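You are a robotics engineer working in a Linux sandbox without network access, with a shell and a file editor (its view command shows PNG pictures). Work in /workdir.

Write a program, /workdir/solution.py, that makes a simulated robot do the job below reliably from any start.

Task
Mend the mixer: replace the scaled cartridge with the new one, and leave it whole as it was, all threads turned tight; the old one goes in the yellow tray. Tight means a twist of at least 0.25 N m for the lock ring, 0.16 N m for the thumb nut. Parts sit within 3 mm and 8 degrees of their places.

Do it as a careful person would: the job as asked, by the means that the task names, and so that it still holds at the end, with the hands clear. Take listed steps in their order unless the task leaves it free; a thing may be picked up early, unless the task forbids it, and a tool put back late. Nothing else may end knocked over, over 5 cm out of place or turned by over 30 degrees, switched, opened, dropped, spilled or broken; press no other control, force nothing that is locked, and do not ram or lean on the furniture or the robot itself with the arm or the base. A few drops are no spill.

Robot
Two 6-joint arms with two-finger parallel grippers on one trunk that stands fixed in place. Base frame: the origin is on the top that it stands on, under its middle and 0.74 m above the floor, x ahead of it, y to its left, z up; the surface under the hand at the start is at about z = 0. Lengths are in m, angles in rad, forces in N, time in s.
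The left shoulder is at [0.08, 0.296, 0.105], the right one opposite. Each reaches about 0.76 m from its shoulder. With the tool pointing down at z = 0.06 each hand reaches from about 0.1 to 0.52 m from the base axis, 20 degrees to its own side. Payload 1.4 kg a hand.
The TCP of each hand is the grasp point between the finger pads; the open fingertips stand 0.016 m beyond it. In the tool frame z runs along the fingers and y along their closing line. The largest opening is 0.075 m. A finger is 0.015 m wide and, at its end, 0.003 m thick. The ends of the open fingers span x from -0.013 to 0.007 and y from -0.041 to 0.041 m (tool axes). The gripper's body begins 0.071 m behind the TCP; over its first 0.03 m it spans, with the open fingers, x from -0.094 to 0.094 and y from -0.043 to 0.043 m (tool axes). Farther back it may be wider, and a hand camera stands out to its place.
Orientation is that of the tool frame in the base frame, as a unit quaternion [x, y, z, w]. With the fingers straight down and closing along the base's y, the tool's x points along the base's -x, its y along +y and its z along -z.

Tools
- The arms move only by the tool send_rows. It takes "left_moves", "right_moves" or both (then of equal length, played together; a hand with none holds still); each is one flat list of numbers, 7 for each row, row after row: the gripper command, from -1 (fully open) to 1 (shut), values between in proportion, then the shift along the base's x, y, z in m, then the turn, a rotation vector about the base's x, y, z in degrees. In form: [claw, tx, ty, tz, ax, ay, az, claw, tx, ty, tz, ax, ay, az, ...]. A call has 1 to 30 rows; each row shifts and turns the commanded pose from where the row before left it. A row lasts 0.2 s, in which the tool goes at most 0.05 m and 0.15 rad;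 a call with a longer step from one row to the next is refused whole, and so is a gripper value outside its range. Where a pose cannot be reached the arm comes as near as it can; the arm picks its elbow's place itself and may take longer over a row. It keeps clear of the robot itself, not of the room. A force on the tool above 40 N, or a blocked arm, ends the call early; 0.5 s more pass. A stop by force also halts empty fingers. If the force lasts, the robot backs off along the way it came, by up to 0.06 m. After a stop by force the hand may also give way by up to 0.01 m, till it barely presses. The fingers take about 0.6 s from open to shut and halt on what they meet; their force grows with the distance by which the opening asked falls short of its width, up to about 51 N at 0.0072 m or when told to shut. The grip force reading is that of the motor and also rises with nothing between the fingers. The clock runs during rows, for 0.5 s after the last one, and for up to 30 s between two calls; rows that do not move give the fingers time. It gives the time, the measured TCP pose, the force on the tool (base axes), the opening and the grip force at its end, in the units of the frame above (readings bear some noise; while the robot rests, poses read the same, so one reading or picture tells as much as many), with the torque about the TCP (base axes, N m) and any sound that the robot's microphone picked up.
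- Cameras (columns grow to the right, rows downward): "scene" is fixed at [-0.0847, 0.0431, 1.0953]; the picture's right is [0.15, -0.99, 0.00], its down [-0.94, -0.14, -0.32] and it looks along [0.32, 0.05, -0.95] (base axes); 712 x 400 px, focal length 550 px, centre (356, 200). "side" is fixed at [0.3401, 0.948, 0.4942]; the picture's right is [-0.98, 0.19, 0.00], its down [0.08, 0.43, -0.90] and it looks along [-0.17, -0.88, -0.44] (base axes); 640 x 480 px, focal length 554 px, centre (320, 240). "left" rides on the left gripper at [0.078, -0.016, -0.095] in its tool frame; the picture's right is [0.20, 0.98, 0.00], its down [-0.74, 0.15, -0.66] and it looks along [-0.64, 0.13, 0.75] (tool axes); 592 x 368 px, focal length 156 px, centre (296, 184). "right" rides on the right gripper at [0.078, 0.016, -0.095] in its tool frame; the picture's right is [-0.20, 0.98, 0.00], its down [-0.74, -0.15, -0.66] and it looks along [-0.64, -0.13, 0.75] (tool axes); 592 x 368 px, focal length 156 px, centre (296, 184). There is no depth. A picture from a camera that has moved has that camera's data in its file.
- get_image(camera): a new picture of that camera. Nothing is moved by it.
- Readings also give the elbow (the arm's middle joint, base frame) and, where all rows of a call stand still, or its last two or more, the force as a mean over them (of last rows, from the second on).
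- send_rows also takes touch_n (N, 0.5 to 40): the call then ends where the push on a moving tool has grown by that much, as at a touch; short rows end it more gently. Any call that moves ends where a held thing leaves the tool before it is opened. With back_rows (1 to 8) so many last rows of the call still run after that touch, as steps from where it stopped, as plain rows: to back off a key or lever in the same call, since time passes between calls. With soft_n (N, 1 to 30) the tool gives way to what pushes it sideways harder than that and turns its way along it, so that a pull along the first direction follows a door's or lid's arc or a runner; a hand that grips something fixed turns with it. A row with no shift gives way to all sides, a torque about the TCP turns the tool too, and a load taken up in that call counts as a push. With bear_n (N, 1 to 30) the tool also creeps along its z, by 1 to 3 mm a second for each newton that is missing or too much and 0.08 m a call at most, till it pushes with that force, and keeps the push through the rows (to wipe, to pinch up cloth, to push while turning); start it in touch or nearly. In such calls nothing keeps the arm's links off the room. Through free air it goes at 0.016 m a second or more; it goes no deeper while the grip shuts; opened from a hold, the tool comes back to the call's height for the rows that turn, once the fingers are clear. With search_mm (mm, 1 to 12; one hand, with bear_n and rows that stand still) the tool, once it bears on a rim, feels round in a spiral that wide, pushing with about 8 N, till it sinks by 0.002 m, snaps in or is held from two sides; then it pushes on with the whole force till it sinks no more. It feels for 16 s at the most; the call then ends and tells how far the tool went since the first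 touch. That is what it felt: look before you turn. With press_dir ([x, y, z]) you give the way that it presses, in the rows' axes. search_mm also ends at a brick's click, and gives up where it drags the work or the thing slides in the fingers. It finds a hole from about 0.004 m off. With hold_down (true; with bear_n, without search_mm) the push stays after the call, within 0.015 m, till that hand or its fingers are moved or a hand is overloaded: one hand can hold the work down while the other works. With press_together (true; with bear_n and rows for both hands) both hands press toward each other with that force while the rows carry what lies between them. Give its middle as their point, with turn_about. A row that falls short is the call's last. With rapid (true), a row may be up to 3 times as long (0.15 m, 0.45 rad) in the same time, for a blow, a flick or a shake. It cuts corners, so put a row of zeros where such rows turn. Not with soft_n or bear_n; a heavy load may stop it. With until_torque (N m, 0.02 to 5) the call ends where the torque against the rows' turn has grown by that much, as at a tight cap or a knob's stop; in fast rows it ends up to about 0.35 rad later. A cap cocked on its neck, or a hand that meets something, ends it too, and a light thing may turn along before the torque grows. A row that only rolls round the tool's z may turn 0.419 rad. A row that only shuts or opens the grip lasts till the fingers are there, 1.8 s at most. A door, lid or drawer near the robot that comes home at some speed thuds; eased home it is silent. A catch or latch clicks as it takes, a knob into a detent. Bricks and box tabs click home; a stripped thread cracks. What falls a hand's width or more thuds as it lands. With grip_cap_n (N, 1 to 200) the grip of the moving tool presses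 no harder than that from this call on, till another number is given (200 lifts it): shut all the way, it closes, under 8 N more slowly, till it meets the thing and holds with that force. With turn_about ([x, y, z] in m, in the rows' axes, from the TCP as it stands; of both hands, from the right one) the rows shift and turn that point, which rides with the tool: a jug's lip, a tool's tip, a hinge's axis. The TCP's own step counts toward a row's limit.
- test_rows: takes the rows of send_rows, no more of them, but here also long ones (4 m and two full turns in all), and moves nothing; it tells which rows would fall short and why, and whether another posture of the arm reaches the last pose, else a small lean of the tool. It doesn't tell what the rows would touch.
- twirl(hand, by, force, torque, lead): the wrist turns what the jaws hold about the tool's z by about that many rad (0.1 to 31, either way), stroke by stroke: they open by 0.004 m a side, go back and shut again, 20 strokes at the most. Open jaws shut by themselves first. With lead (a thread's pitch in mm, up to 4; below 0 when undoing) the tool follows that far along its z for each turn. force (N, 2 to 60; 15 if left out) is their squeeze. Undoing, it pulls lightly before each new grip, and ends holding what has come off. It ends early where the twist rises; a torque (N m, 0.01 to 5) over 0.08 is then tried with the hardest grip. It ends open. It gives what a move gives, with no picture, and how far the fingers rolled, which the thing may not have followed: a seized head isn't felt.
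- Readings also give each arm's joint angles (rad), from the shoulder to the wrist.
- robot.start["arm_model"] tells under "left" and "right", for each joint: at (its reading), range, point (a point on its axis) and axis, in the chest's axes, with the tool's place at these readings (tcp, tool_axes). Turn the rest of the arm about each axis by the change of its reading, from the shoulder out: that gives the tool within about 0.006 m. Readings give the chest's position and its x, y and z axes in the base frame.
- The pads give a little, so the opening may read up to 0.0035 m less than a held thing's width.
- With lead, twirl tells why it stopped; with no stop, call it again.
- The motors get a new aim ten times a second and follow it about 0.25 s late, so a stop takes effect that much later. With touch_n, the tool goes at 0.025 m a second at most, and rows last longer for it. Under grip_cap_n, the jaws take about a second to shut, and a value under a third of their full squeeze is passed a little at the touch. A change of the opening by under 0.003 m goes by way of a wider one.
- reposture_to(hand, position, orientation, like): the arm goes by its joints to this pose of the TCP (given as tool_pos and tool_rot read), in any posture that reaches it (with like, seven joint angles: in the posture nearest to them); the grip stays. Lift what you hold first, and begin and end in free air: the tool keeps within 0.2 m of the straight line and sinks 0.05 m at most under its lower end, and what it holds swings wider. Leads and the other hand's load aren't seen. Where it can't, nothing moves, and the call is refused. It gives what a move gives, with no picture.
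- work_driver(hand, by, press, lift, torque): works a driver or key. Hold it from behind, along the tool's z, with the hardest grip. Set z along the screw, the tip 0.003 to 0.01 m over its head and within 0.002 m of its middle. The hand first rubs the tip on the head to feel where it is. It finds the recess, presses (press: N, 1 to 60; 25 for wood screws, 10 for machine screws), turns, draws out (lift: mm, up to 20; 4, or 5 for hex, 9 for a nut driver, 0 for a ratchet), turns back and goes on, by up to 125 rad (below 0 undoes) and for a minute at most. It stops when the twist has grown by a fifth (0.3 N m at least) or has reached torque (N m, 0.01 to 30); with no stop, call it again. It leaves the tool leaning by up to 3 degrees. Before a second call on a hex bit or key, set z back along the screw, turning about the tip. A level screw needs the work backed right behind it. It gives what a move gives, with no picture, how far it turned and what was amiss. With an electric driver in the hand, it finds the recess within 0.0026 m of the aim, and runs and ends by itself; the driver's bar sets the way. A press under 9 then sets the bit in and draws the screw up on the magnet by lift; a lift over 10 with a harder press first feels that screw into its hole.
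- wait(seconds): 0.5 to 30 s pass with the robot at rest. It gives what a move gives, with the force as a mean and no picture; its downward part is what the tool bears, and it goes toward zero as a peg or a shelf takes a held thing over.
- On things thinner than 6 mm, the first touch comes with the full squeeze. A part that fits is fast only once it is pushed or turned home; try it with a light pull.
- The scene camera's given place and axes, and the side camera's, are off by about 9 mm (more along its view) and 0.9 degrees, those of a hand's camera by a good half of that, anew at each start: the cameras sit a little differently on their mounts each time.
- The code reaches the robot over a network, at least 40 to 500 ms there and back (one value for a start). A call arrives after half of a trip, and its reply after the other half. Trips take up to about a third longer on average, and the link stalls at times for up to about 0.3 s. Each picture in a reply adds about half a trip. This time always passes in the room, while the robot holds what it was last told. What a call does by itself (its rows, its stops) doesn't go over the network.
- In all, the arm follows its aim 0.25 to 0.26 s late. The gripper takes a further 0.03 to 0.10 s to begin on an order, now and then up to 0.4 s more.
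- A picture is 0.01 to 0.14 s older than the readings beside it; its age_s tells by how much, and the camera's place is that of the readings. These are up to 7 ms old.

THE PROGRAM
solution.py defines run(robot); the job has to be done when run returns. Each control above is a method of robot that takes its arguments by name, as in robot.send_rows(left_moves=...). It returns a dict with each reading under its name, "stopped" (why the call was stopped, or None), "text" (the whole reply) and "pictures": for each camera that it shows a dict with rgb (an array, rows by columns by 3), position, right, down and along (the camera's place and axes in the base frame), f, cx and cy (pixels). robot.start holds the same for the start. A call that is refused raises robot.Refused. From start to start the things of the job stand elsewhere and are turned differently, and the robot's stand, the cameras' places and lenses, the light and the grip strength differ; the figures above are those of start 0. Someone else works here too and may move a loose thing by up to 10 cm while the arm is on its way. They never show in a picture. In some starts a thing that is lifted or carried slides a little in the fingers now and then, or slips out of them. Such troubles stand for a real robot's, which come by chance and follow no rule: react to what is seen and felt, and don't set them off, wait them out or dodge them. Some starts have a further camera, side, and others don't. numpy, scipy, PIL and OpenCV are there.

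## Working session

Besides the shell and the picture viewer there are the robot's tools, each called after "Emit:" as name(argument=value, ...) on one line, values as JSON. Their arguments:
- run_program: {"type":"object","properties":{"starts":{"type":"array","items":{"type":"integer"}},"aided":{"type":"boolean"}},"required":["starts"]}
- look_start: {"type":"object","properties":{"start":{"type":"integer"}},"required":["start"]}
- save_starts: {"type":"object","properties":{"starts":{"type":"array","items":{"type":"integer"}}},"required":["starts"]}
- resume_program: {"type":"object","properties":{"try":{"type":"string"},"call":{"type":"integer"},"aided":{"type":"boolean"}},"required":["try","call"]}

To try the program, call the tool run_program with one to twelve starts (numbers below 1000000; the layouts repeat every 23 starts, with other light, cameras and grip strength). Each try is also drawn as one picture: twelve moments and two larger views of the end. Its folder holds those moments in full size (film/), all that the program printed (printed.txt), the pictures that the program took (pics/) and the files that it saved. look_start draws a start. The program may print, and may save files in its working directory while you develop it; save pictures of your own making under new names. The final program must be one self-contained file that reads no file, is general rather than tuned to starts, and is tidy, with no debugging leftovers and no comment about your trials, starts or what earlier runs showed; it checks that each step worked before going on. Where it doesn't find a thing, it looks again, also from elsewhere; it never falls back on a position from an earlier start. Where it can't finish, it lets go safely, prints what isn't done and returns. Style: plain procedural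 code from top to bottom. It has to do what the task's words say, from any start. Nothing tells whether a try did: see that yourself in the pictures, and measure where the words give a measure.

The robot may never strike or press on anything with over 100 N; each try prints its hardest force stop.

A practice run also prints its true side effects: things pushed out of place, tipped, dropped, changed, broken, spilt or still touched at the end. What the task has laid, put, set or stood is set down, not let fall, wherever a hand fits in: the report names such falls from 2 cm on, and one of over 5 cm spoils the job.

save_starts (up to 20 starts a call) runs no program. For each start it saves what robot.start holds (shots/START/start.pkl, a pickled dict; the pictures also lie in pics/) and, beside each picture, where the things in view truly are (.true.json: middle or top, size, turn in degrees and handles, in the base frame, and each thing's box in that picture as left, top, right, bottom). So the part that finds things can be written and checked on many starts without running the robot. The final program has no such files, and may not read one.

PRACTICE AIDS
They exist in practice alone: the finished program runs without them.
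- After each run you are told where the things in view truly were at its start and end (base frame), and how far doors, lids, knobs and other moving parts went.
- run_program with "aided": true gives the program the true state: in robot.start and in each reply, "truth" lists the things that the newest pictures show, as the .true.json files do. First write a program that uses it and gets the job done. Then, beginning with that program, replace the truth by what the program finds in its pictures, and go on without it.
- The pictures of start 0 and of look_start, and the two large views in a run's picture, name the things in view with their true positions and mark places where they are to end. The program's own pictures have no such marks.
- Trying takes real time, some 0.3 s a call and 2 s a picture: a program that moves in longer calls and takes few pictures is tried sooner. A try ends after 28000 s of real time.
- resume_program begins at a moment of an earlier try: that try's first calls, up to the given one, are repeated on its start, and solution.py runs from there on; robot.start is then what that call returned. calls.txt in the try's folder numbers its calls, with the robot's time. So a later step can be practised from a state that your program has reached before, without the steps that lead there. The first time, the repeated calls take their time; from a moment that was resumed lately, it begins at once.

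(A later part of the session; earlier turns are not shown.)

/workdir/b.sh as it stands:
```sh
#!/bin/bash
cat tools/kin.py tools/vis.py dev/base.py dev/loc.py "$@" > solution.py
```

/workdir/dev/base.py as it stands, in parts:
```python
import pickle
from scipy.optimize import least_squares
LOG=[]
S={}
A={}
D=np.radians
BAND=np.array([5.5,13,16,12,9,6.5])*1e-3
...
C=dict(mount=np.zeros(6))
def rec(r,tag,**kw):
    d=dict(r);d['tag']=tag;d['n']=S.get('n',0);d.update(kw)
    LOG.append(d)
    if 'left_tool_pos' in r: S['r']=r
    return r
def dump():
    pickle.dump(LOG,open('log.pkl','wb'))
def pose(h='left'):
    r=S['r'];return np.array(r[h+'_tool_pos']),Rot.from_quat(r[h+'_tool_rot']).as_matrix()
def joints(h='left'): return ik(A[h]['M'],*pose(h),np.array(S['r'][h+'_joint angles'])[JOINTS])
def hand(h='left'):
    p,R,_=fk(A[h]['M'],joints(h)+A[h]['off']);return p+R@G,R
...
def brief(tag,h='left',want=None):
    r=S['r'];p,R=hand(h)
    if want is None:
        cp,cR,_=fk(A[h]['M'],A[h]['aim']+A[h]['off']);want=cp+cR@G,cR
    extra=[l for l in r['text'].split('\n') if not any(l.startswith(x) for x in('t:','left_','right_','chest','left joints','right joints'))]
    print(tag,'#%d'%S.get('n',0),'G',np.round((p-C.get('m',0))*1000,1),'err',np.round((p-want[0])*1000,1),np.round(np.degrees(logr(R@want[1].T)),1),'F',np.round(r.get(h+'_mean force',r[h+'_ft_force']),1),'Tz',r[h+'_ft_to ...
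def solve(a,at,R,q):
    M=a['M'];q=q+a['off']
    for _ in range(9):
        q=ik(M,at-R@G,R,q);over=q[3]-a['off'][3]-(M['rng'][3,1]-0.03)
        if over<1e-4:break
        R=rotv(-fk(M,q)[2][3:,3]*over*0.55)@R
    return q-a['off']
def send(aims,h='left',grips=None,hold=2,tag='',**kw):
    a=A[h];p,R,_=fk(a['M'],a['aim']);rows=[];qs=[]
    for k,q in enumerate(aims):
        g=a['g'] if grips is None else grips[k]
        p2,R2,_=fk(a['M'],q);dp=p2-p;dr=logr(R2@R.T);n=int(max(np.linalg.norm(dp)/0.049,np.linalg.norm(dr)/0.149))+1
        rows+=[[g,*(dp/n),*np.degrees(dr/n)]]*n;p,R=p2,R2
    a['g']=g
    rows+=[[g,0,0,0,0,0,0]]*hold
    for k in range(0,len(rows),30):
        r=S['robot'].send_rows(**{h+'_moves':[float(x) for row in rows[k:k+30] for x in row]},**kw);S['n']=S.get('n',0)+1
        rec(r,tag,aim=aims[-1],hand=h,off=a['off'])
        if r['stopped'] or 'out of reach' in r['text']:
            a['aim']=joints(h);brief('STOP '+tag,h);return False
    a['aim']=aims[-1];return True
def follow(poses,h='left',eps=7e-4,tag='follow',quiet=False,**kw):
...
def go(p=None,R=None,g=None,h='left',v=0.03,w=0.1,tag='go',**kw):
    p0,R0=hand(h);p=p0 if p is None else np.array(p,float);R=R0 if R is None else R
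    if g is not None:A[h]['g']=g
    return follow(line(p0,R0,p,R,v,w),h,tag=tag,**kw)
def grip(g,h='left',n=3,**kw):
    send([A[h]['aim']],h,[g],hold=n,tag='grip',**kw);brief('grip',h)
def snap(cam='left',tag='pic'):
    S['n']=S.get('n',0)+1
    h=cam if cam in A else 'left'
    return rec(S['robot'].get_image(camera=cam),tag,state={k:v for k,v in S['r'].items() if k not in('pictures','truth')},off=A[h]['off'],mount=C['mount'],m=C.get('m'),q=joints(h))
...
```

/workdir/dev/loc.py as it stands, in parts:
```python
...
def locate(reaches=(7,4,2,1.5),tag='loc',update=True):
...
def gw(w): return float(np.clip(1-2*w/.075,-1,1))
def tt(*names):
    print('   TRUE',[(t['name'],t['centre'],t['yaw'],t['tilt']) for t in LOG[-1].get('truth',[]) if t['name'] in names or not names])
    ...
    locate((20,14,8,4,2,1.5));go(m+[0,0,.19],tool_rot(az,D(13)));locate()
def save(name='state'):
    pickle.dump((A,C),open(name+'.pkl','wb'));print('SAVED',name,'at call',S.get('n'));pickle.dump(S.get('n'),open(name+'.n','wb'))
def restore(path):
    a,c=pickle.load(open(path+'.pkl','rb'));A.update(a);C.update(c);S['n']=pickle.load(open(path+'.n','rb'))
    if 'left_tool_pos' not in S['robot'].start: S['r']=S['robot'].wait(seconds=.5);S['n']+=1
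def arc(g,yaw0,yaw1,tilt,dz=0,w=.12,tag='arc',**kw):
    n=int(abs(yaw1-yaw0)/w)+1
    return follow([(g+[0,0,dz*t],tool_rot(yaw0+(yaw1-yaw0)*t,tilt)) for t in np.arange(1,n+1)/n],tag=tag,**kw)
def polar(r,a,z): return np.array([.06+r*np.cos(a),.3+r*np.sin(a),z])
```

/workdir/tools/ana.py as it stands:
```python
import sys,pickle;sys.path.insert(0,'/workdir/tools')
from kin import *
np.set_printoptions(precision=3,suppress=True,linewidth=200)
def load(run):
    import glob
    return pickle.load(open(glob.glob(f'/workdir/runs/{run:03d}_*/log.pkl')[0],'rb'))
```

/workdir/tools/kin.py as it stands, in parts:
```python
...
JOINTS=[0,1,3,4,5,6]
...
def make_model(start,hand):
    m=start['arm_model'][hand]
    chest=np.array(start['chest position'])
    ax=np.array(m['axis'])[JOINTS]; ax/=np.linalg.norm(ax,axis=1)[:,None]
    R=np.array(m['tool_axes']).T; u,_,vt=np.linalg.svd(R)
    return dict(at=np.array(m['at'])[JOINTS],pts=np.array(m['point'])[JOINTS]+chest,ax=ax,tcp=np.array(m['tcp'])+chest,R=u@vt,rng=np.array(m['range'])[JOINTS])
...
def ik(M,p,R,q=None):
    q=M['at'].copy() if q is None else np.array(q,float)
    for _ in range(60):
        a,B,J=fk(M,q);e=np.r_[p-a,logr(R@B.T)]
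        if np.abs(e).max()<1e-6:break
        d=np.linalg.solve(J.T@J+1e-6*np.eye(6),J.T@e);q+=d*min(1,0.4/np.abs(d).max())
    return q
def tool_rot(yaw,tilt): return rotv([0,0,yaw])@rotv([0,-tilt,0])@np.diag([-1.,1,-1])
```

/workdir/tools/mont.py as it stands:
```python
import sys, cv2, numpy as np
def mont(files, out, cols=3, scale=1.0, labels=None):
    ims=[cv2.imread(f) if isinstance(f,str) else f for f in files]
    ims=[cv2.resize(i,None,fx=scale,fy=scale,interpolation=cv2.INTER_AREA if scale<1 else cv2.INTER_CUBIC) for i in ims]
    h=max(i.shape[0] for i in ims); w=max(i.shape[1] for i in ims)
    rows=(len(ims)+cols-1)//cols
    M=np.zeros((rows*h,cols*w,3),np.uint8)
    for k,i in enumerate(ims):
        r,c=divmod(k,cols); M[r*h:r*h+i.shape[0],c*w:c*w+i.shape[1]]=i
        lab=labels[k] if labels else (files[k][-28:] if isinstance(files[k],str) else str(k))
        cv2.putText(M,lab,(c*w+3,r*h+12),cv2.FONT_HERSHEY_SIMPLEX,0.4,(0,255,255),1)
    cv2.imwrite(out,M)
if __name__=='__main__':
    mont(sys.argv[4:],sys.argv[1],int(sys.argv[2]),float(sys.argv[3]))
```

Emit:
run_program(starts=[20], aided=true)

```text
start 20: the program crashed; ended at 248 s after 121 calls; force stops 0; side effects: mt finial is still touched; picture: runs/011_start20/film.png
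truly, at the start (base frame, m): new cartridge middle [0.191, -0.061, 0.043], turned -66.0 degrees; mixer handle middle [0.308, 0.15, 0.136], turned -90.0 degrees; cover dome middle [0.34, 0.15, 0.109], turned -90.0 degrees; thumb nut middle [0.34, 0.15, 0.154], turned -90.0 degrees; yellow tray top [0.356, -0.067, 0.004], turned -129.0 degrees; leaflet middle [0.569, 0.373, 0.133], turned -86.0 degrees; scrap tray middle [0.356, -0.067, 0.013], turned -129.0 degrees
truly, at the end (base frame, m): new cartridge middle [0.191, -0.061, 0.043], turned -66.0 degrees; mixer handle middle [0.308, 0.149, 0.134], turned -89.0 degrees; cover dome middle [0.34, 0.15, 0.109], turned -90.0 degrees; thumb nut middle [0.334, 0.148, 0.166], turned -31.0 degrees; yellow tray top [0.356, -0.067, 0.004], turned -129.0 degrees; scrap tray middle [0.356, -0.067, 0.013], turned -129.0 degrees; leaflet middle [0.569, 0.373, 0.133], turned -86.0 degrees
1.  157.8] d [ 0.2  1.1 -0. ]
   TRUE [('thumb nut', [0.34, 0.15, 0.158], 127.0, 0)]
pull #105 G [  1.8   1.4 158.2] err [ 1.8  1.4 -7.8] [0.9 0.4 0.1] F [-6.1  4.7 -5.4] Tz -0.08 w 0.0242 23.8  
relax #106 G [  2.2   1.4 157.9] err [2.2 1.4 1.9] [ 0.4 -0.5  0.1] F [ 5.1 -2.7  4.8] Tz -0.01 w 0.0241 23.4  
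grip #107 G [  0.3  -0.2 156.8] err [ 1.  -0.5  1. ] [ 0.7  0.2 -0.5] F [ 4.9 -2.6  3.7] Tz -0.04 w 0.045 0.0  
back #108 G [ -0.1   0.  156.9] err [-0.1  0.   0.9] [0.  0.2 0.2] F [-6.2  2.8 -4.8] Tz 0.04 w 0.045 0.1  
grip #109 G [  1.4  -0.7 158.1] err [ 0.2 -0.5  1.9] [ 0.  -0.7 -0.1] F [-4.2  1.7 -1.7] Tz 0.08 w 0.0245 25.5  
turn #110 G [  3.7   1.5 158.5] err [3.7 1.5 2.5] [ 1.1 -1.1 -0.6] F [-3.9  5.5 -0. ] Tz -0.09 w 0.0245 24.8  
locate #111 [ 17.5 -13.6  -3.4 -10.3  13.  -96.4] 60 G [  4.1   1.7 158.5] d [0.4 0.3 0. ]
   TRUE [('thumb nut', [0.34, 0.15, 0.158], -132.0, 0)]
pull #112 G [  3.9   2.2 158.8] err [ 3.9  2.2 -7.2] [ 1.5  0.  -0. ] F [-6.1  4.9 -5.4] Tz -0.07 w 0.0246 25.1  
relax #113 G [  3.9   1.5 158.6] err [3.9 1.5 2.6] [ 1.1 -0.8 -0.1] F [ 6.2 -2.   4.9] Tz -0.04 w 0.0246 25.1  
grip #114 G [  0.2  -0.9 155.8] err [ 0.9 -1.2 -0.1] [ 1.   0.4 -0.3] F [ 5.9 -2.5  3.9] Tz -0.05 w 0.0451 0.0  
back #115 G [  0.   -0.4 156.6] err [ 0.  -0.4  0.6] [0.2 0.3 0.2] F [-6.   3.1 -5. ] Tz 0.07 w 0.0451 0.1  
grip #116 G [  1.7  -1.4 157.6] err [ 0.5 -1.2  1.4] [ 0.  -0.8 -0.1] F [-4.6  2.1 -1.5] Tz 0.06 w 0.0239 24.5  
turn #117 G [  4.6   2.  157.9] err [4.6 2.  1.9] [ 0.9 -1.4 -0.1] F [-5.   4.4 -0.2] Tz -0.06 w 0.0239 24.6  
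locate #118 [ 17.7 -13.8  -3.5 -10.4  12.3 -97.3] 57 G [  4.5   1.9 158. ] d [-0.1 -0.1  0.1]
   TRUE [('thumb nut', [0.34, 0.15, 0.158], -31.0, 1)]
pull #119 G [ -0.9   0.6 165.5] err [-0.9  0.6 -0.5] [ 0.2  0.1 -0.1] F [-5.1  4.1 -5.3] Tz -0.02 w 0.0239 24.8  
Traceback (most recent call last):
  File "solution.py", line 187, in run
    try: main(robot)
         ~~~~^^^^^^^
  File "solution.py", line 253, in main
    snap();snap('side');tt()
                        ~~^^
  File "solution.py", line 223, in tt
    print('   TRUE',[(t['name'],t['centre'],t['yaw'],t['tilt']) for t in LOG[-1].get('truth',[]) if t['name'] in names or not names])
                                ~^^^^^^^^^^
KeyError: 'centre'
```

```bash
cd /workdir && head -40 runs/011_start20/printed.txt; grep -E "^turn|TRUE|^pull" runs/011_start20/printed.txt | cut -c1-150 | tail -45; ls runs/011_start20/pics | tail -6; tail -5 runs/011_start20/calls.txt | cut -c1-200
```

```text
go #1 G [ 16.9 144.1 200.6] err [-0.5 -0.1  0.6] [-0.1 -0.4 -0. ] F [4.5 0.8 3.9] Tz -0.02 w 0.0749 0.0  
go #2 G [-31.6  -2.4 199.9] err [-1.6 -2.4 -0.1] [-0.4  0.1 -0.2] F [-4.4  3.4 -6. ] Tz -0.09 w 0.0749 0.1  
grip #3 G [-31.6  -2.5 200.1] err [-0.6  0.9 -0.3] [-0.1 -0.7 -0.1] F [-4.7  4.  -5.9] Tz -0.03 w 0.0749 0.1  
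grip #5 G [-31.8  -2.5 199.7] err [-0.7  0.9 -0.6] [-0.  -0.4 -0.2] F [-4.5  4.2 -6. ] Tz -0.05 w 0.0304 0.1  
mount [ 0.4574  1.3802  7.0868 -4.0119 11.3734 10.1779]
grip #7 G [-31.8  -2.7 199.8] err [-0.7  0.7 -0.5] [-0.  -0.4 -0.2] F [-4.   2.9 -4.8] Tz -0.02 w 0.0751 0.0  
locate #8 [ 18.3 -12.5  -6.  -14.3   9.2 -96.8] 99 G [-28.6  -4.1 205.1] d [ 3.2 -1.4  5.2]
go #9 G [ -1.1   1.1 189.6] err [-1.1  1.1 -0.4] [ 0.2  0.3 -0.4] F [-6.4  2.  -5.1] Tz -0.05 w 0.0751 0.1  
locate #10 [ 20.8 -12.3  -4.4 -13.6   7.6 -99.8] 108 G [ -2.    0.4 189.1] d [-0.8 -0.6 -0.5]
go #11 G [ -0.7  -0.2 185.9] err [-0.7 -0.2 -0.1] [0.1 0.2 0.1] F [-6.5  1.6 -4.9] Tz 0.1 w 0.045 0.0  
locate #12 [ 21.7 -12.1  -5.1 -14.6   6.1 -96.5] 79 G [ -0.7  -0.9 186. ] d [-0.1 -0.7  0.1]
go #13 G [ -2.6   1.2 157. ] err [-2.6  1.2  1. ] [0.4 0.4 0.2] F [ 5.4 -3.4  5. ] Tz 0.0 w 0.045 0.7  
locate #14 [ 23.  -12.   -4.7 -13.1   5.5 -93.2] 92 G [ -3.4   0.9 156.8] d [-0.8 -0.3 -0.1]
grip #15 G [  0.7   0.8 157.6] err [ 0.5 -2.4  1.9] [-0. -0.  0.] F [ 4.2 -2.5  4.2] Tz -0.03 w 0.0237 24.2  
turn #16 G [  1.3  -1.  158. ] err [ 1.3 -1.   2. ] [-0.2 -0.6 -0.4] F [-5.8  2.5 -0. ] Tz -0.1 w 0.0237 24.4  
locate #17 [ 22.1 -13.1  -4.4  -8.8   7.9 -96.8] 69 G [  0.6   0.3 158.2] d [-0.8  1.4  0.2]
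   TRUE [('thumb nut', [0.34, 0.15, 0.154], 10.0, 0)]
pull #18 G [  0.1   0.1 158.5] err [ 0.1  0.1 -7.5] [0.4 0.7 0. ] F [-7.   3.4 -5.5] Tz -0.05 w 0.0237 24.3  
relax #19 G [  0.3  -0.1 158.2] err [ 0.3 -0.1  2.2] [-0.2 -0.3  0.1] F [ 4.8 -3.3  5.6] Tz -0.02 w 0.0237 24.7  
grip #20 G [ -0.7   0.4 156.8] err [-0.1 -0.1  1. ] [ 0.7  0.1 -0.6] F [ 4.2 -2.6  3.6] Tz -0.02 w 0.045 0.0  
back #21 G [  1.   -9.4 157.1] err [ 1.  -9.4  1.1] [-2.5 -0.2  0.2] F [-5.9  1.3 -4.3] Tz 0.11 w 0.045 0.5  
locate #22 [ 22.9 -11.8  -4.4 -13.7   6.8 -93.5] 83 G [  1.8 -10.5 156.8] d [ 0.8 -1.1 -0.3]
grip #23 G [  2.2  -8.4 157.5] err [ 1.9 -4.   1.7] [-1.5 -1.2  0.2] F [-4.4  1.5 -1.6] Tz 0.04 w 0.0234 25.0  
turn #24 G [  9.2   1.8 158.1] err [9.2 1.8 2.1] [ 1.  -2.2 -0.2] F [-4.2  3.2  0.1] Tz -0.06 w 0.0234 24.1  
locate #25 [ 21.1 -12.5  -3.8 -11.3  11.9 -95.7] 50 G [  9.2   3.6 158.2] d [-0.   1.8  0.1]
   TRUE [('thumb nut', [0.34, 0.15, 0.154], 110.0, 0)]
pull #26 G [  7.4   2.4 158.4] err [ 7.4  2.4 -7.6] [ 1.9 -1.   0.1] F [-5.   5.6 -5.9] Tz -0.07 w 0.0234 24.9  
relax #27 G [  9.    3.3 157.9] err [9.  3.3 1.9] [ 1.1 -2.1  0.4] F [ 6.8 -3.4  4.9] Tz -0.02 w 0.0234 25.2  
grip #28 G [  5.   -1.6 156.7] err [ 5.7 -1.9  0.8] [ 0.3 -0.5 -0.4] F [ 4.7 -2.7  3.1] Tz -0.07 w 0.0449 0.0  
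back #29 G [ -2.   -5.3 156.6] err [-2.  -5.3  0.6] [-1.1  0.4 -0.2] F [-5.8  2.4 -4.1] Tz 0.03 w 0.0449 0.1  
locate #30 [ 22.  -12.   -4.4 -12.4  11.7 -93. ] 97 G [ -1.8  -5.8 156.6] d [ 0.1 -0.5  0. ]
grip #31 G [  1.7  -5.1 157.9] err [ 2.  -1.3  1.7] [-0.6 -1.1  0.1] F [-5.   2.4 -1.5] Tz 0.01 w 0.0237 24.3  
turn #32 G [  7.2   2.4 158.1] err [7.2 2.4 2.1] [ 0.8 -1.7 -0.4] F [-4.8  2.3  0. ] Tz -0.09 w 0.0237 25.2  
locate #33 [ 22.3 -12.7  -4.4 -11.4  11.4 -98.2] 55 G [  6.7   2.6 158.3] d [-0.4  0.2  0.2]
   TRUE [('thumb nut', [0.34, 0.15, 0.155], -150.0, 0)]
pull #34 G [  5.1   1.1 158.6] err [ 5.1  1.1 -7.4] [ 1.5 -0.5 -0.1] F [-5.1  5.4 -5. ] Tz -0.06 w 0.0237 24.4  
relax #35 G [  6.5   2.2 158.3] err [6.5 2.2 2.3] [ 0.7 -1.5  0.2] F [ 6.1 -3.8  4.9] Tz 0.02 w 0.0237 24.4  
grip #36 G [  2.8  -0.2 155.6] err [ 3.5 -0.5 -0.3] [ 0.6 -0.  -0.4] F [ 5.2 -3.4  3.9] Tz -0.05 w 0.045 0.0  
back #37 G [ -2.1  -4.6 156.4] err [-2.1 -4.6  0.4] [-1.1  0.4 -0.3] F [-5.8  2.3 -4.5] Tz 0.04 w 0.045 0.1  
locate #38 [ 22.8 -11.9  -5.  -14.1  10.3 -91. ] 99 G [ -1.8  -5.3 156.4] d [ 0.3 -0.8 -0. ]
   TRUE [('thumb nut', [0.34, 0.15, 0.154], 10.0, 0)]
pull #18 G [  0.1   0.1 158.5] err [ 0.1  0.1 -7.5] [0.4 0.7 0. ] F [-7.   3.4 -5.5] Tz -0.05 w 0.0237 24.3  
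turn #24 G [  9.2   1.8 158.1] err [9.2 1.8 2.1] [ 1.  -2.2 -0.2] F [-4.2  3.2  0.1] Tz -0.06 w 0.0234 24.1  
   TRUE [('thumb nut', [0.34, 0.15, 0.154], 110.0, 0)]
pull #26 G [  7.4   2.4 158.4] err [ 7.4  2.4 -7.6] [ 1.9 -1.   0.1] F [-5.   5.6 -5.9] Tz -0.07 w 0.0234 24.9  
turn #32 G [  7.2   2.4 158.1] err [7.2 2.4 2.1] [ 0.8 -1.7 -0.4] F [-4.8  2.3  0. ] Tz -0.09 w 0.0237 25.2  
   TRUE [('thumb nut', [0.34, 0.15, 0.155], -150.0, 0)]
pull #34 G [  5.1   1.1 158.6] err [ 5.1  1.1 -7.4] [ 1.5 -0.5 -0.1] F [-5.1  5.4 -5. ] Tz -0.06 w 0.0237 24.4  
turn #40 G [  6.7   1.  158.1] err [6.7 1.  2.1] [ 0.7 -1.8 -0.2] F [-4.8  2.8  0.2] Tz -0.1 w 0.0239 24.6  
   TRUE [('thumb nut', [0.34, 0.15, 0.155], -49.0, 0)]
pull #42 G [  5.    2.2 158.7] err [ 5.   2.2 -7.3] [ 1.1 -0.3  0.3] F [-6.2  4.  -5.9] Tz -0.03 w 0.0239 24.8  
turn #47 G [  1.8  -0.  158.6] err [ 1.8 -0.   2.6] [ 0.2 -0.9 -1.1] F [-4.9  3.7 -0.2] Tz -0.09 w 0.0238 23.6  
   TRUE [('thumb nut', [0.34, 0.15, 0.155], 51.0, 0)]
pull #49 G [  1.9   1.1 158.9] err [ 1.9  1.1 -7.1] [0.6 0.1 0.1] F [-5.6  4.5 -5.7] Tz -0.06 w 0.0238 23.9  
turn #54 G [  4.6   2.3 158.5] err [4.6 2.3 2.5] [ 0.8 -1.3 -0.6] F [-4.7  2.6  0.3] Tz -0.09 w 0.0237 23.9  
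   TRUE [('thumb nut', [0.34, 0.15, 0.156], 153.0, 0)]
pull #56 G [  3.7   1.6 158.9] err [ 3.7  1.6 -7.1] [ 0.8 -0.2  0.1] F [-6.4  4.3 -5.4] Tz -0.04 w 0.0236 24.0  
turn #61 G [  1.6  -0.3 158.5] err [ 1.6 -0.3  2.5] [ 0.3 -0.5 -0.7] F [-4.7  4.4 -0.3] Tz -0.09 w 0.0235 23.9  
   TRUE [('thumb nut', [0.34, 0.15, 0.156], -110.0, 0)]
pull #63 G [  1.5   1.4 158.4] err [ 1.5  1.4 -7.6] [0.8 0.5 0.3] F [-6.3  4.  -6.8] Tz -0.04 w 0.0235 23.9  
turn #68 G [  3.3   0.8 158.7] err [3.3 0.8 2.7] [ 0.5 -1.3 -0.8] F [-4.3  3.9 -0. ] Tz -0.08 w 0.0242 24.0  
   TRUE [('thumb nut', [0.34, 0.15, 0.156], -11.0, 0)]
pull #70 G [  3.7   2.4 159.3] err [ 3.7  2.4 -6.7] [ 0.9 -0.4  0. ] F [-5.5  4.2 -5.7] Tz -0.07 w 0.0242 24.1  
turn #75 G [  2.7   1.  158.1] err [2.7 1.  2.1] [ 0.6 -1.  -0.6] F [-4.9  4.4 -0.2] Tz -0.08 w 0.024 24.1  
   TRUE [('thumb nut', [0.34, 0.15, 0.156], 89.0, 0)]
pull #77 G [  2.5   1.9 158.6] err [ 2.5  1.9 -7.4] [1.1 0.1 0.2] F [-6.1  5.  -5.9] Tz -0.07 w 0.024 24.2  
turn #82 G [  4.9   2.3 158.4] err [4.9 2.3 2.4] [ 0.9 -1.8 -0.5] F [-4.6  3.6  0.1] Tz -0.08 w 0.0239 24.2  
   TRUE [('thumb nut', [0.34, 0.15, 0.157], -170.0, 0)]
pull #84 G [  4.2   2.3 159.2] err [ 4.2  2.3 -6.8] [ 1.5 -0.2  0.1] F [-6.2  4.8 -5.7] Tz -0.08 w 0.0239 24.4  
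turn #89 G [  5.3   2.4 158.5] err [5.3 2.4 2.5] [ 0.8 -1.7 -0.3] F [-4.9  3.  -0.3] Tz -0.1 w 0.0235 23.7  
   TRUE [('thumb nut', [0.34, 0.15, 0.157], -69.0, 0)]
pull #91 G [  4.6   2.3 158.8] err [ 4.6  2.3 -7.2] [ 1.2 -0.1  0.2] F [-6.2  4.4 -5.3] Tz -0.04 w 0.0235 24.0  
turn #96 G [  2.9   1.5 158.1] err [2.9 1.5 2.1] [ 0.4 -1.  -0.3] F [-4.8  3.2  0.2] Tz -0.11 w 0.0239 24.4  
   TRUE [('thumb nut', [0.34, 0.15, 0.157], 29.0, 0)]
pull #98 G [  1.5   0.4 158.6] err [ 1.5  0.4 -7.4] [ 0.9  0.4 -0. ] F [-5.7  4.6 -5.4] Tz -0.03 w 0.0239 23.9  
turn #103 G [  1.9  -0.1 157.8] err [ 1.9 -0.1  1.8] [ 0.4 -0.7 -0.8] F [-4.4  4.4 -0.4] Tz -0.06 w 0.0238 23.9  
   TRUE [('thumb nut', [0.34, 0.15, 0.158], 127.0, 0)]
pull #105 G [  1.8   1.4 158.2] err [ 1.8  1.4 -7.8] [0.9 0.4 0.1] F [-6.1  4.7 -5.4] Tz -0.08 w 0.0242 23.8  
turn #110 G [  3.7   1.5 158.5] err [3.7 1.5 2.5] [ 1.1 -1.1 -0.6] F [-3.9  5.5 -0. ] Tz -0.09 w 0.0245 24.8  
   TRUE [('thumb nut', [0.34, 0.15, 0.158], -132.0, 0)]
pull #112 G [  3.9   2.2 158.8] err [ 3.9  2.2 -7.2] [ 1.5  0.  -0. ] F [-6.1  4.9 -5.4] Tz -0.07 w 0.0246 25.1  
turn #117 G [  4.6   2.  157.9] err [4.6 2.  1.9] [ 0.9 -1.4 -0.1] F [-5.   4.4 -0.2] Tz -0.06 w 0.0239 24.6  
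   TRUE [('thumb nut', [0.34, 0.15, 0.158], -31.0, 1)]
pull #119 G [ -0.9   0.6 165.5] err [-0.9  0.6 -0.5] [ 0.2  0.1 -0.1] F [-5.1  4.1 -5.3] Tz -0.02 w 0.0239 24.8  
    print('   TRUE',[(t['name'],t['centre'],t['yaw'],t['tilt']) for t in LOG[-1].get('truth',[]) if t['name'] in names or not names])
145_left.json
145_left.png
147_left.json
147_left.png
148_side.json
148_side.png
117 245.5 s send_rows
118 245.8 s get_image
119 247.2 s send_rows
120 247.4 s get_image
121 247.7 s get_image
```

```bash
cd /workdir && cat > dev/an.py <<'E'
import sys;sys.path.insert(0,'/workdir/tools')
from V import *
L=load(11);M=make_model(L[0],'left')
for d in L:
    if d['tag'] in('back','turn'):
        s=d;p=np.array(s['left_tool_pos']);R=Rot.from_quat(s['left_tool_rot']).as_matrix();q=ik(M,p,R,np.array(s['left_joint angles'])[JOINTS])
        print(d['tag'],d['n'],((d['aim']-q)*1000).round(0),q.round(3),d['left_ft_force'])
print(L[-1]['truth'])
E
python3 dev/an.py;python3 tools/mont.py v/b.png 2 1.3 runs/011_start20/pics/{026,145,147}_left.png runs/011_start20/pics/148_side.png; ls runs/011_start20/pics | grep png | tr '\n' ' '
```

```text
turn 16 [ -7.  16. -12.  17.   9.  12.] [0.47  0.153 1.49  1.358 1.752 0.945] [-6.1, 2.2, 0.9]
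back 21 [  2.  17. -18.  37.  26. -20.] [ 0.474  0.153  1.496  1.333  1.342 -0.747] [-5.8, 1.5, -3.0]
turn 24 [ -6.  10.  -6.  33. -24.  16.] [0.47  0.159 1.484 1.342 1.784 0.942] [-4.2, 2.9, 0.3]
back 29 [ -1.  13. -15.  15.  11. -13.] [ 0.477  0.156  1.492  1.358  1.353 -0.755] [-5.5, 1.9, -3.9]
turn 32 [ -3.  12.  -7.  27. -16.  20.] [0.468 0.157 1.485 1.347 1.771 0.937] [-5.5, 1.8, -0.5]
back 37 [  1.  14. -16.  14.  11.  -9.] [ 0.474  0.155  1.494  1.359  1.353 -0.757] [-6.1, 2.4, -4.1]
turn 40 [ -7.  13.  -9.  29. -15.  13.] [0.47  0.156 1.488 1.347 1.771 0.942] [-4.8, 2.9, 0.0]
back 45 [ -2.  10. -10.  12.  -2. -11.] [ 0.466  0.159  1.489  1.359  1.367 -0.756] [-5.8, 2.6, -4.2]
turn 47 [  2.  18. -12.  19.   1.  24.] [0.473 0.152 1.491 1.352 1.754 0.937] [-5.4, 3.5, -0.2]
back 52 [  1.  16. -18.  17. -11. -17.] [ 0.476  0.153  1.496  1.353  1.373 -0.754] [-6.4, 2.6, -4.4]
turn 54 [ -5.  14.  -8.  19. -12.  21.] [0.471 0.156 1.486 1.351 1.765 0.937] [-5.4, 3.3, -0.2]
back 59 [ -4.  13. -15.  16.  -2. -14.] [ 0.468  0.156  1.493  1.355  1.367 -0.754] [-5.0, 1.9, -4.3]
turn 61 [ 2. 11. -4.  9.  1. 16.] [0.474 0.158 1.482 1.362 1.754 0.945] [-4.5, 4.0, -0.1]
back 66 [ -5.  13. -15.   6.  -9. -13.] [ 0.472  0.157  1.492  1.365  1.372 -0.757] [-7.0, 3.1, -6.1]
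turn 68 [  2.  19. -13.  23.  -8.  21.] [0.475 0.151 1.49  1.348 1.761 0.937] [-5.0, 4.2, 0.1]
back 73 [ -2.  17. -19.  11.  -7. -11.] [ 0.469  0.153  1.497  1.36   1.369 -0.756] [-6.4, 2.6, -5.5]
turn 75 [  2.  15. -11.  17.  -8.  16.] [0.476 0.155 1.489 1.354 1.761 0.945] [-5.0, 4.2, 0.3]
back 80 [  0.   7.  -4.   6. -13. -16.] [ 0.478  0.163  1.482  1.365  1.374 -0.754] [-3.8, 2.6, -3.3]
turn 82 [ -8.  19. -15.  27. -19.  18.] [0.476 0.151 1.492 1.344 1.771 0.941] [-5.0, 2.7, -0.5]
back 87 [ -6.  14. -15.  15.  -4. -16.] [ 0.473  0.156  1.493  1.357  1.367 -0.752] [-5.1, 1.4, -4.3]
turn 89 [ -6.  18. -13.  26. -16.  16.] [0.473 0.153 1.49  1.346 1.77  0.944] [-6.4, 3.6, 0.9]
back 94 [ -4.  12. -12.   5.  -6. -11.] [ 0.47   0.158  1.49   1.366  1.37  -0.757] [-5.1, 2.1, -5.3]
turn 96 [ -5.  18. -14.  19.  -4.  15.] [0.472 0.153 1.491 1.352 1.759 0.946] [-4.2, 3.6, 0.3]
back 101 [ -7.  12. -13.  11. -12. -12.] [ 0.473  0.158  1.49   1.361  1.378 -0.754] [-5.0, 2.4, -5.1]
turn 103 [  1.  13. -10.  15.  -2.  18.] [0.476 0.157 1.487 1.357 1.758 0.944] [-4.8, 4.3, 0.9]
back 108 [ -5.   9.  -8.   5.  -8. -10.] [ 0.473  0.161  1.485  1.366  1.372 -0.759] [-6.5, 2.7, -5.3]
turn 110 [  1.   9.  -3.  12. -15.  17.] [0.479 0.161 1.479 1.359 1.77  0.943] [-3.9, 5.5, 0.2]
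back 115 [ -7.   6.  -5.   3. -10. -12.] [ 0.476  0.165  1.482  1.369  1.373 -0.756] [-6.1, 2.8, -5.1]
turn 117 [ -8.  15. -11.  21. -16.  10.] [0.477 0.156 1.488 1.35  1.77  0.95 ] [-5.3, 4.4, -0.2]
[{'name': 'new cartridge', 'centre': [0.191, -0.061, 0.043], 'size': [0.034, 0.037, 0.086], 'yaw': -66.0, 'tilt': 0, 'foot_top_z': [0.0, 0.086]}, {'name': 'mixer handle', 'centre': [0.308, 0.149, 0.134], 'size': [0.032, 0.096, 0.02], 'yaw': -89.0, 'tilt': 4, 'foot_top_z': [0.121, 0.148]}, {'name': 'cover dome', 'centre': [0.34, 0.15, 0.109], 'size': [0.053, 0.053, 0.033], 'yaw': -90.0, 'tilt': 0, 'foot_top_z': [0.092, 0.125]}, {'name': 'thumb nut', 'centre': [0.334, 0.148, 0.166], 'size': [0.025, 0.025, 0.016], 'yaw': -31.0, 'tilt': 1, 'foot_top_z': [0.157, 0.174]}, {'name': 'yellow tray', 'top': [0.356, -0.067, 0.004], 'size': [0.124, 0.094], 'yaw': -129.0}, {'name': 'scrap tray', 'centre': [0.356, -0.067, 0.013], 'size': [0.13, 0.1, 0.025], 'yaw': -129.0, 'tilt': 0, 'foot_top_z': [0.0, 0.025]}, {'name': 'leaflet', 'centre': [0.569, 0.373, 0.133], 'size': [0.42, 0.193, 0.265], 'yaw': -86.0, 'tilt': 0, 'foot_top_z': [0.0, 0.265]}]
000_left.png 000_right.png 000_scene.png 000_side.png 005_left.png 007_left.png 009_left.png 012_left.png 014_left.png 017_left.png 021_left.png 027_left.png 031_left.png 037_left.png 041_left.png 047_left.png 051_left.png 060_left.png 069_left.png 078_left.png 086_left.png 095_left.png 104_left.png 112_left.png 120_left.png 129_left.png 137_left.png 145_left.png 147_left.png 148_side.png [ WARN:0@0.011] global loadsave.cpp:275 findDecoder imread_('runs/011_start20/pics/026_left.png'): can't open/read file: check file path/integrity
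Traceback (most recent call last):
  File "/workdir/tools/mont.py", line 14, in <module>
    mont(sys.argv[4:],sys.argv[1],int(sys.argv[2]),float(sys.argv[3]))
    ~~~~^^^^^^^^^^^^^^^^^^^^^^^^^^^^^^^^^^^^^^^^^^^^^^^^^^^^^^^^^^^^^^
  File "/workdir/tools/mont.py", line 4, in mont
    ims=[cv2.resize(i,None,fx=scale,fy=scale,interpolation=cv2.INTER_AREA if scale<1 else cv2.INTER_CUBIC) for i in ims]
         ~~~~~~~~~~^^^^^^^^^^^^^^^^^^^^^^^^^^^^^^^^^^^^^^^^^^^^^^^^^^^^^^^^^^^^^^^^^^^^^^^^^^^^^^^^^^^^^^^
cv2.error: OpenCV(4.12.0) /io/opencv/modules/imgproc/src/resize.cpp:4208: error: (-215:Assertion failed) !ssize.empty() in function 'resize'
```

```bash
cd /workdir && python3 - <<'E'
import sys;sys.path.insert(0,'tools')
from mont import *
P='runs/011_start20/pics/'
c=lambda n,x,y,s=60,z=5:cv2.resize(cv2.imread(P+n+'.png')[y-s:y+s,x-s:x+s],None,fx=z,fy=z,interpolation=cv2.INTER_CUBIC)
mont([c('027_left',280,160),c('037_left',280,160),c('147_left',296,160),c('148_side',345,280)],'v/b.png',2,1)
E
```

```text
(no output)
```

View /workdir/v/b.png

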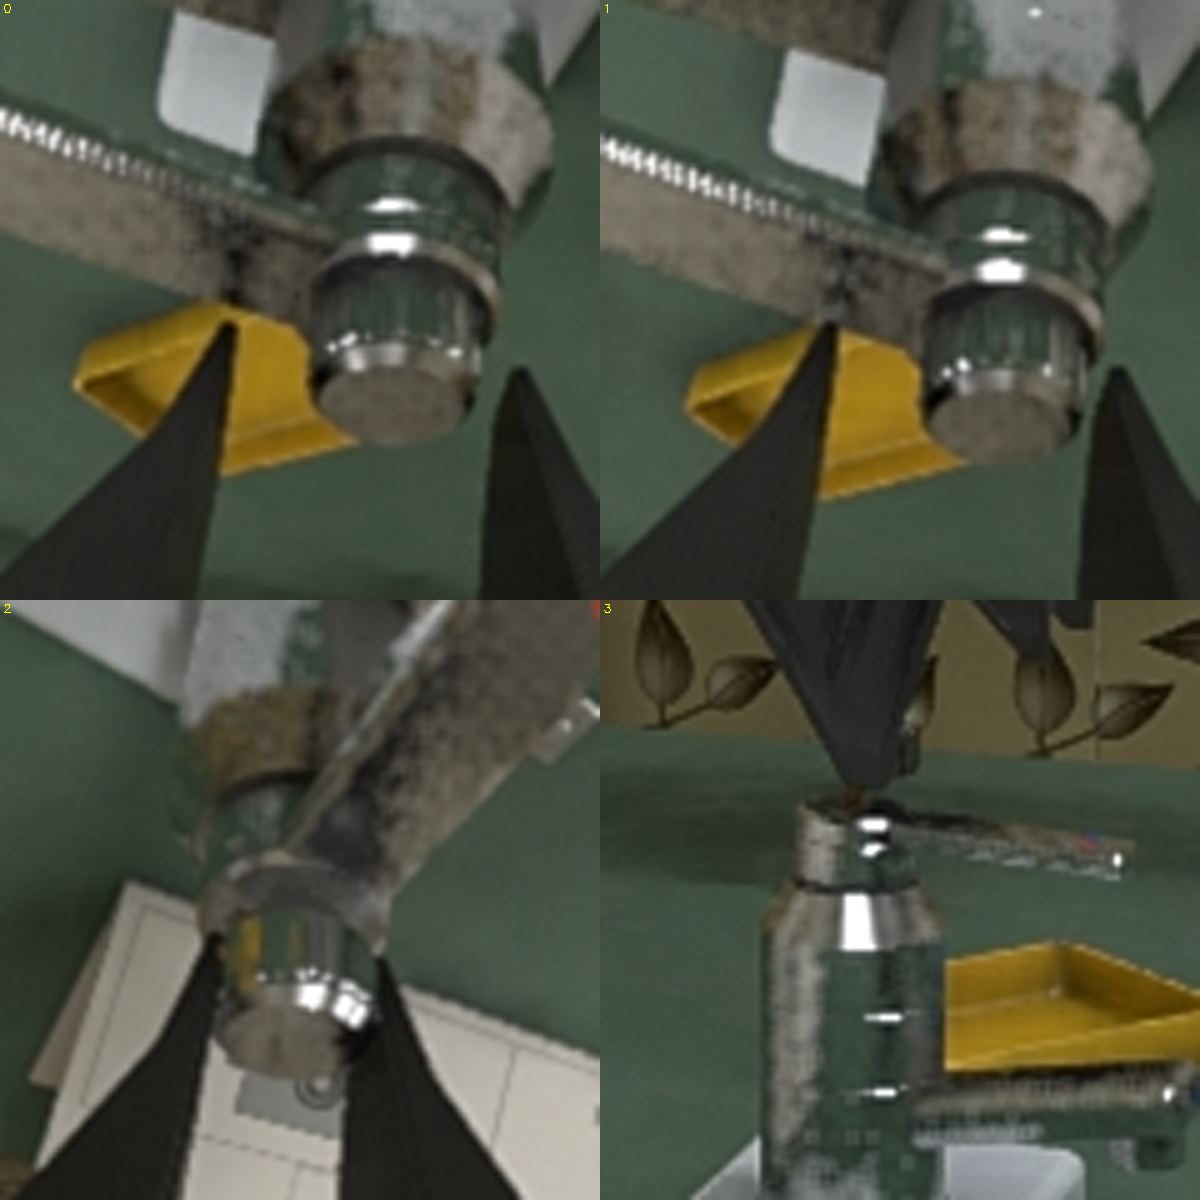

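```bash
cd /workdir && python3 - <<'E'
s=open('dev/base.py').read()
s=s.replace("def rec(r,tag,**kw):\n    d=dict(r);","def rec(r,tag,**kw):\n    if LOG:LOG[-1]['AC']=copy.deepcopy(({h:{k:v for k,v in a.items() if k!='M'} for h,a in A.items()},C))\n    d=dict(r);")
s=s.replace("import pickle\n","import pickle,copy,glob\n")
s=s.replace("def dump():\n","def dump():\n    rec({},'end');LOG.pop()\n")
# record the aim before logging the reply
s=s.replace("        rec(r,tag,aim=aims[-1],hand=h,off=a['off'])\n","        g=a['g'];a['g']=g0;rec(r,tag,aim=aims[-1],hand=h,off=a['off']);a['g']=g\n").replace("rows=[];qs=[]","rows=[];g0=a.get('sent',a['g'])").replace("    a['aim']=aims[-1];return True","    a['sent']=a['g'];a['aim']=aims[-1];return True")
open('dev/base.py','w').write(s)
s=open('dev/loc.py').read()
i=s.index('def save(');j=s.index('def arc(')
s=s[:i]+'''def restore(run,n):
    L=[d for d in pickle.load(open(glob.glob('/workdir/runs/%03d_*/log.pkl'%run)[0],'rb')) if d['n']<=n]
    a,c=L[-1]['AC'];C.update(c);S['n']=n
    for h in a:A[h].update(a[h]);A[h]['g']=A[h].get('sent',A[h]['g'])
    S['r']=[d for d in L if 'left_tool_pos' in d][-1]
    LOG[0]['n']=n
    if 'left_tool_pos' not in LOG[0]:LOG[0].update({k:v for k,v in S['r'].items() if k.startswith(('left_','right_'))})
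    LOG[0].setdefault('truth',[t for d in L[::-1] for t in d.get('truth',[])])
'''+s[j:]
s=s.replace("if t['name'] in names or not names]","if t['name'] in names or (not names and 'centre' in t and t['name'] not in('leaflet','scrap tray'))]")
open('dev/loc.py','w').write(s)
import pickle,numpy as np
L=pickle.load(open('runs/011_start20/log.pkl','rb'))
aim=[d for d in L if 'aim' in d][-1]['aim']
m=L[-1]['m']
L[-1]['AC']=(dict(left=dict(aim=aim,off=L[-1]['off'],g=1.,sent=1.)),dict(mount=L[-1]['mount'],m=m,az=np.arctan2(m[1]-.3,m[0]-.06)))
print(L[-1]['n'])
pickle.dump(L,open('runs/011_start20/log.pkl','wb'))
E
cat > dev/e7.py <<'E'
def lower(to,R,step=.002,tag='low'):
    p=hand()[0];z=p[2]
    while z>to[2]:
        z-=step;a=A['left'];q=solve(a,np.r_[to[:2],z],R,joints());send([q+BAND*[0,1,1,-1,0,0]],tag=tag);brief(tag+' %.1f'%(z*1000))
def main(robot):
    restore(11,121);m=C['m'];az=C['az'];T=D(14)
    go(m+[0,0,.2],tool_rot(az,T+.02));locate();snap('side');tt()
    a=D(95);p=polar(.28,a,.2)
    follow([(polar(.28,b,.2),tool_rot(b,T)) for b in np.linspace(az,a,12)])
    R=tool_rot(a,T);go(p*[1,1,0]+[0,0,.03],R);snap();tt('thumb nut')
    go(p*[1,1,0]+[0,0,.016],R,v=.005)
    lower(p*[1,1,0]+[0,0,.002],R);snap();tt('thumb nut')
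    go(p*[1,1,0]+[0,0,.009],R,v=.005)
    grip(gw(.05));snap();tt('thumb nut')
    go(p*[1,1,0]+[0,0,.04],R);snap();go(p*[1,1,0]+[0,0,.09],R);snap();snap('side');snap('scene')
    go(p,R);follow([(polar(.28,b,.2),tool_rot(b,T)) for b in np.linspace(a,az,12)])
    go(m+[0,0,.2],tool_rot(az,T));locate();go(m+[0,0,.17],tool_rot(az,T));locate()
    R=tool_rot(D(-20),0);p=m+[0,.065,0]
    go(p+[0,0,.17],tool_rot(az,T),g=1);go(p+[0,0,.15],R);locate()
E
./b.sh dev/e7.py
```

```text
121
```

Emit:
resume_program(try="runs/011_start20", call=121, aided=true)

```text
start 20: the program ran to its end; ended at 302 s after 36 calls; force stops 0; side effects: none; picture: runs/012_start20/film.png
truly, at the start (base frame, m): new cartridge middle [0.191, -0.061, 0.043], turned -66.0 degrees; mixer handle middle [0.308, 0.15, 0.136], turned -90.0 degrees; cover dome middle [0.34, 0.15, 0.109], turned -90.0 degrees; thumb nut middle [0.34, 0.15, 0.154], turned -90.0 degrees; yellow tray top [0.356, -0.067, 0.004], turned -129.0 degrees; leaflet middle [0.569, 0.373, 0.133], turned -86.0 degrees; scrap tray middle [0.356, -0.067, 0.013], turned -129.0 degrees
truly, at the end (base frame, m): new cartridge middle [0.191, -0.061, 0.043], turned -66.0 degrees; mixer handle middle [0.308, 0.15, 0.134], turned -90.0 degrees; cover dome middle [0.34, 0.15, 0.109], turned -90.0 degrees; thumb nut middle [0.029, 0.556, 0.008], turned 39.0 degrees; scaled cartridge middle [0.338, 0.15, 0.113], turned -90.0 degrees; yellow tray top [0.356, -0.067, 0.004], turned -129.0 degrees; scrap tray middle [0.356, -0.067, 0.013], turned -129.0 degrees; leaflet middle [0.569, 0.373, 0.133], turned -86.0 degrees
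z -0.01 w 0.0238 23.1  
low 14.1 #131 G [-306.3  421.4   20. ] err [-2.3 -3.6 13. ] [ 0.1  0.1 -0.3] F [-0.4 -0.7  9.3] Tz 0.0 w 0.0238 23.1  
low 12.1 #132 G [-306.3  421.4   19.9] err [-2.3 -3.5 14.9] [ 0.1  0.1 -0.3] F [-1.   0.9 11.1] Tz -0.01 w 0.0238 23.6  
low 10.1 #133 G [-306.4  421.4   19.8] err [-2.4 -3.5 16.8] [ 0.1  0.1 -0.3] F [-0.8  0.3 12.5] Tz -0.01 w 0.0238 23.3  
low 8.1 #134 G [-306.5  421.5   19.7] err [-2.4 -3.4 18.7] [ 0.2  0.2 -0.4] F [-1.   0.6 14.5] Tz 0.0 w 0.0238 23.8  
low 6.1 #135 G [-306.5  421.5   19.6] err [-2.4 -3.4 20.5] [ 0.2  0.2 -0.4] F [-0.8  0.6 16.3] Tz -0.01 w 0.0238 23.6  
low 4.1 #136 G [-306.6  421.5   19.4] err [-2.5 -3.3 22.4] [ 0.3  0.3 -0.4] F [-0.3  0.3 18.1] Tz -0.04 w 0.0238 24.2  
low 2.1 #137 G [-306.6  421.4   19.4] err [-2.5 -3.3 24.3] [ 0.6  0.3 -0.3] F [-0.4  0.  19.5] Tz 0.06 w 0.0238 23.8  
low 0.1 #138 G [-306.7  421.4   19.3] err [-2.6 -3.2 26.2] [ 0.6  0.3 -0.3] F [ 0.1 -1.2 21. ] Tz 0.07 w 0.0238 23.3  
   TRUE [('thumb nut', [0.027, 0.559, 0.012], 38.0, 4)]
go #140 G [-305.9  421.4   19.7] err [-1.5 -7.5 10.7] [-0.2  0.1 -0.3] F [-0.9 -3.3 12.5] Tz -0.06 w 0.0238 23.8  
grip #141 G [-296.1  421.8   20.8] err [ 4.7 -3.4 18.9] [ 0.8 -1.5 -0.3] F [ 2.1 -3.7 14.2] Tz 0.06 w 0.0496 0.2  
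   TRUE [('thumb nut', [0.029, 0.556, 0.008], 39.0, 0)]
go #143 G [-304.5  426.    40.2] err [-0.1 -2.9  0.2] [ 0.3 -0.2 -0.4] F [ 1.8 -1.  -3.7] Tz 0.02 w 0.0501 0.1  
go #145 G [-303.3  427.3   91.5] err [ 1.1 -1.6  1.5] [ 0.4 -0.1 -0.4] F [ 0.8 -0.5 -3.4] Tz 0.0 w 0.0501 0.0  
go #149 G [-305.4  427.   199. ] err [-1.  -1.9 -1. ] [ 0.1 -0.1  0.1] F [ 2.  -5.  -4.5] Tz -0.01 w 0.0501 0.1  
follow #150 G [-35.   16.2 199.3] err [-1.8 -1.5 -0.7] [ 0.3  0.4 -0.4] F [-3.7  2.4 -5.3] Tz -0.03 w 0.0501 0.0  
go #151 G [ -0.9  -2.1 199.9] err [-0.9 -2.1 -0.1] [-0.   0.2 -0.4] F [-6.   2.4 -5.7] Tz 0.03 w 0.0501 0.0  
locate #152 [ 20.  -13.7  -4.  -13.8   8.3 -98.2] 111 G [ -1.4  -2.4 199.8] d [-0.4 -0.2 -0.2]
go #153 G [ -1.2  -2.5 169.4] err [-1.2 -2.5 -0.6] [ 0.4  0.6 -0.3] F [ 5.5 -2.9  4.1] Tz 0.01 w 0.0501 0.1  
locate #154 [ 19.9 -13.3  -2.9 -13.7   7.1 -97.4] 111 G [ -1.5  -2.6 168.9] d [-0.3 -0.1 -0.4]
go #155 G [ -1.9  61.3 169.7] err [-1.9 -3.7 -0.3] [ 0.1  0.3 -0.2] F [ 4.7 -2.1  3.9] Tz 0.02 w 0.0166 0.2  
go #156 G [ -2.8  62.1 150.4] err [-2.8 -2.9  0.4] [-0.1  0.1 -0.4] F [-6.1  1.4 -5.1] Tz -0.08 w 0.0 32.3  
locate #157 [ 21.  -13.6  -3.8 -14.1   2.2 -98. ] 74 G [ -2.9  60.9 150.6] d [-0.1 -1.2  0.2]
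```

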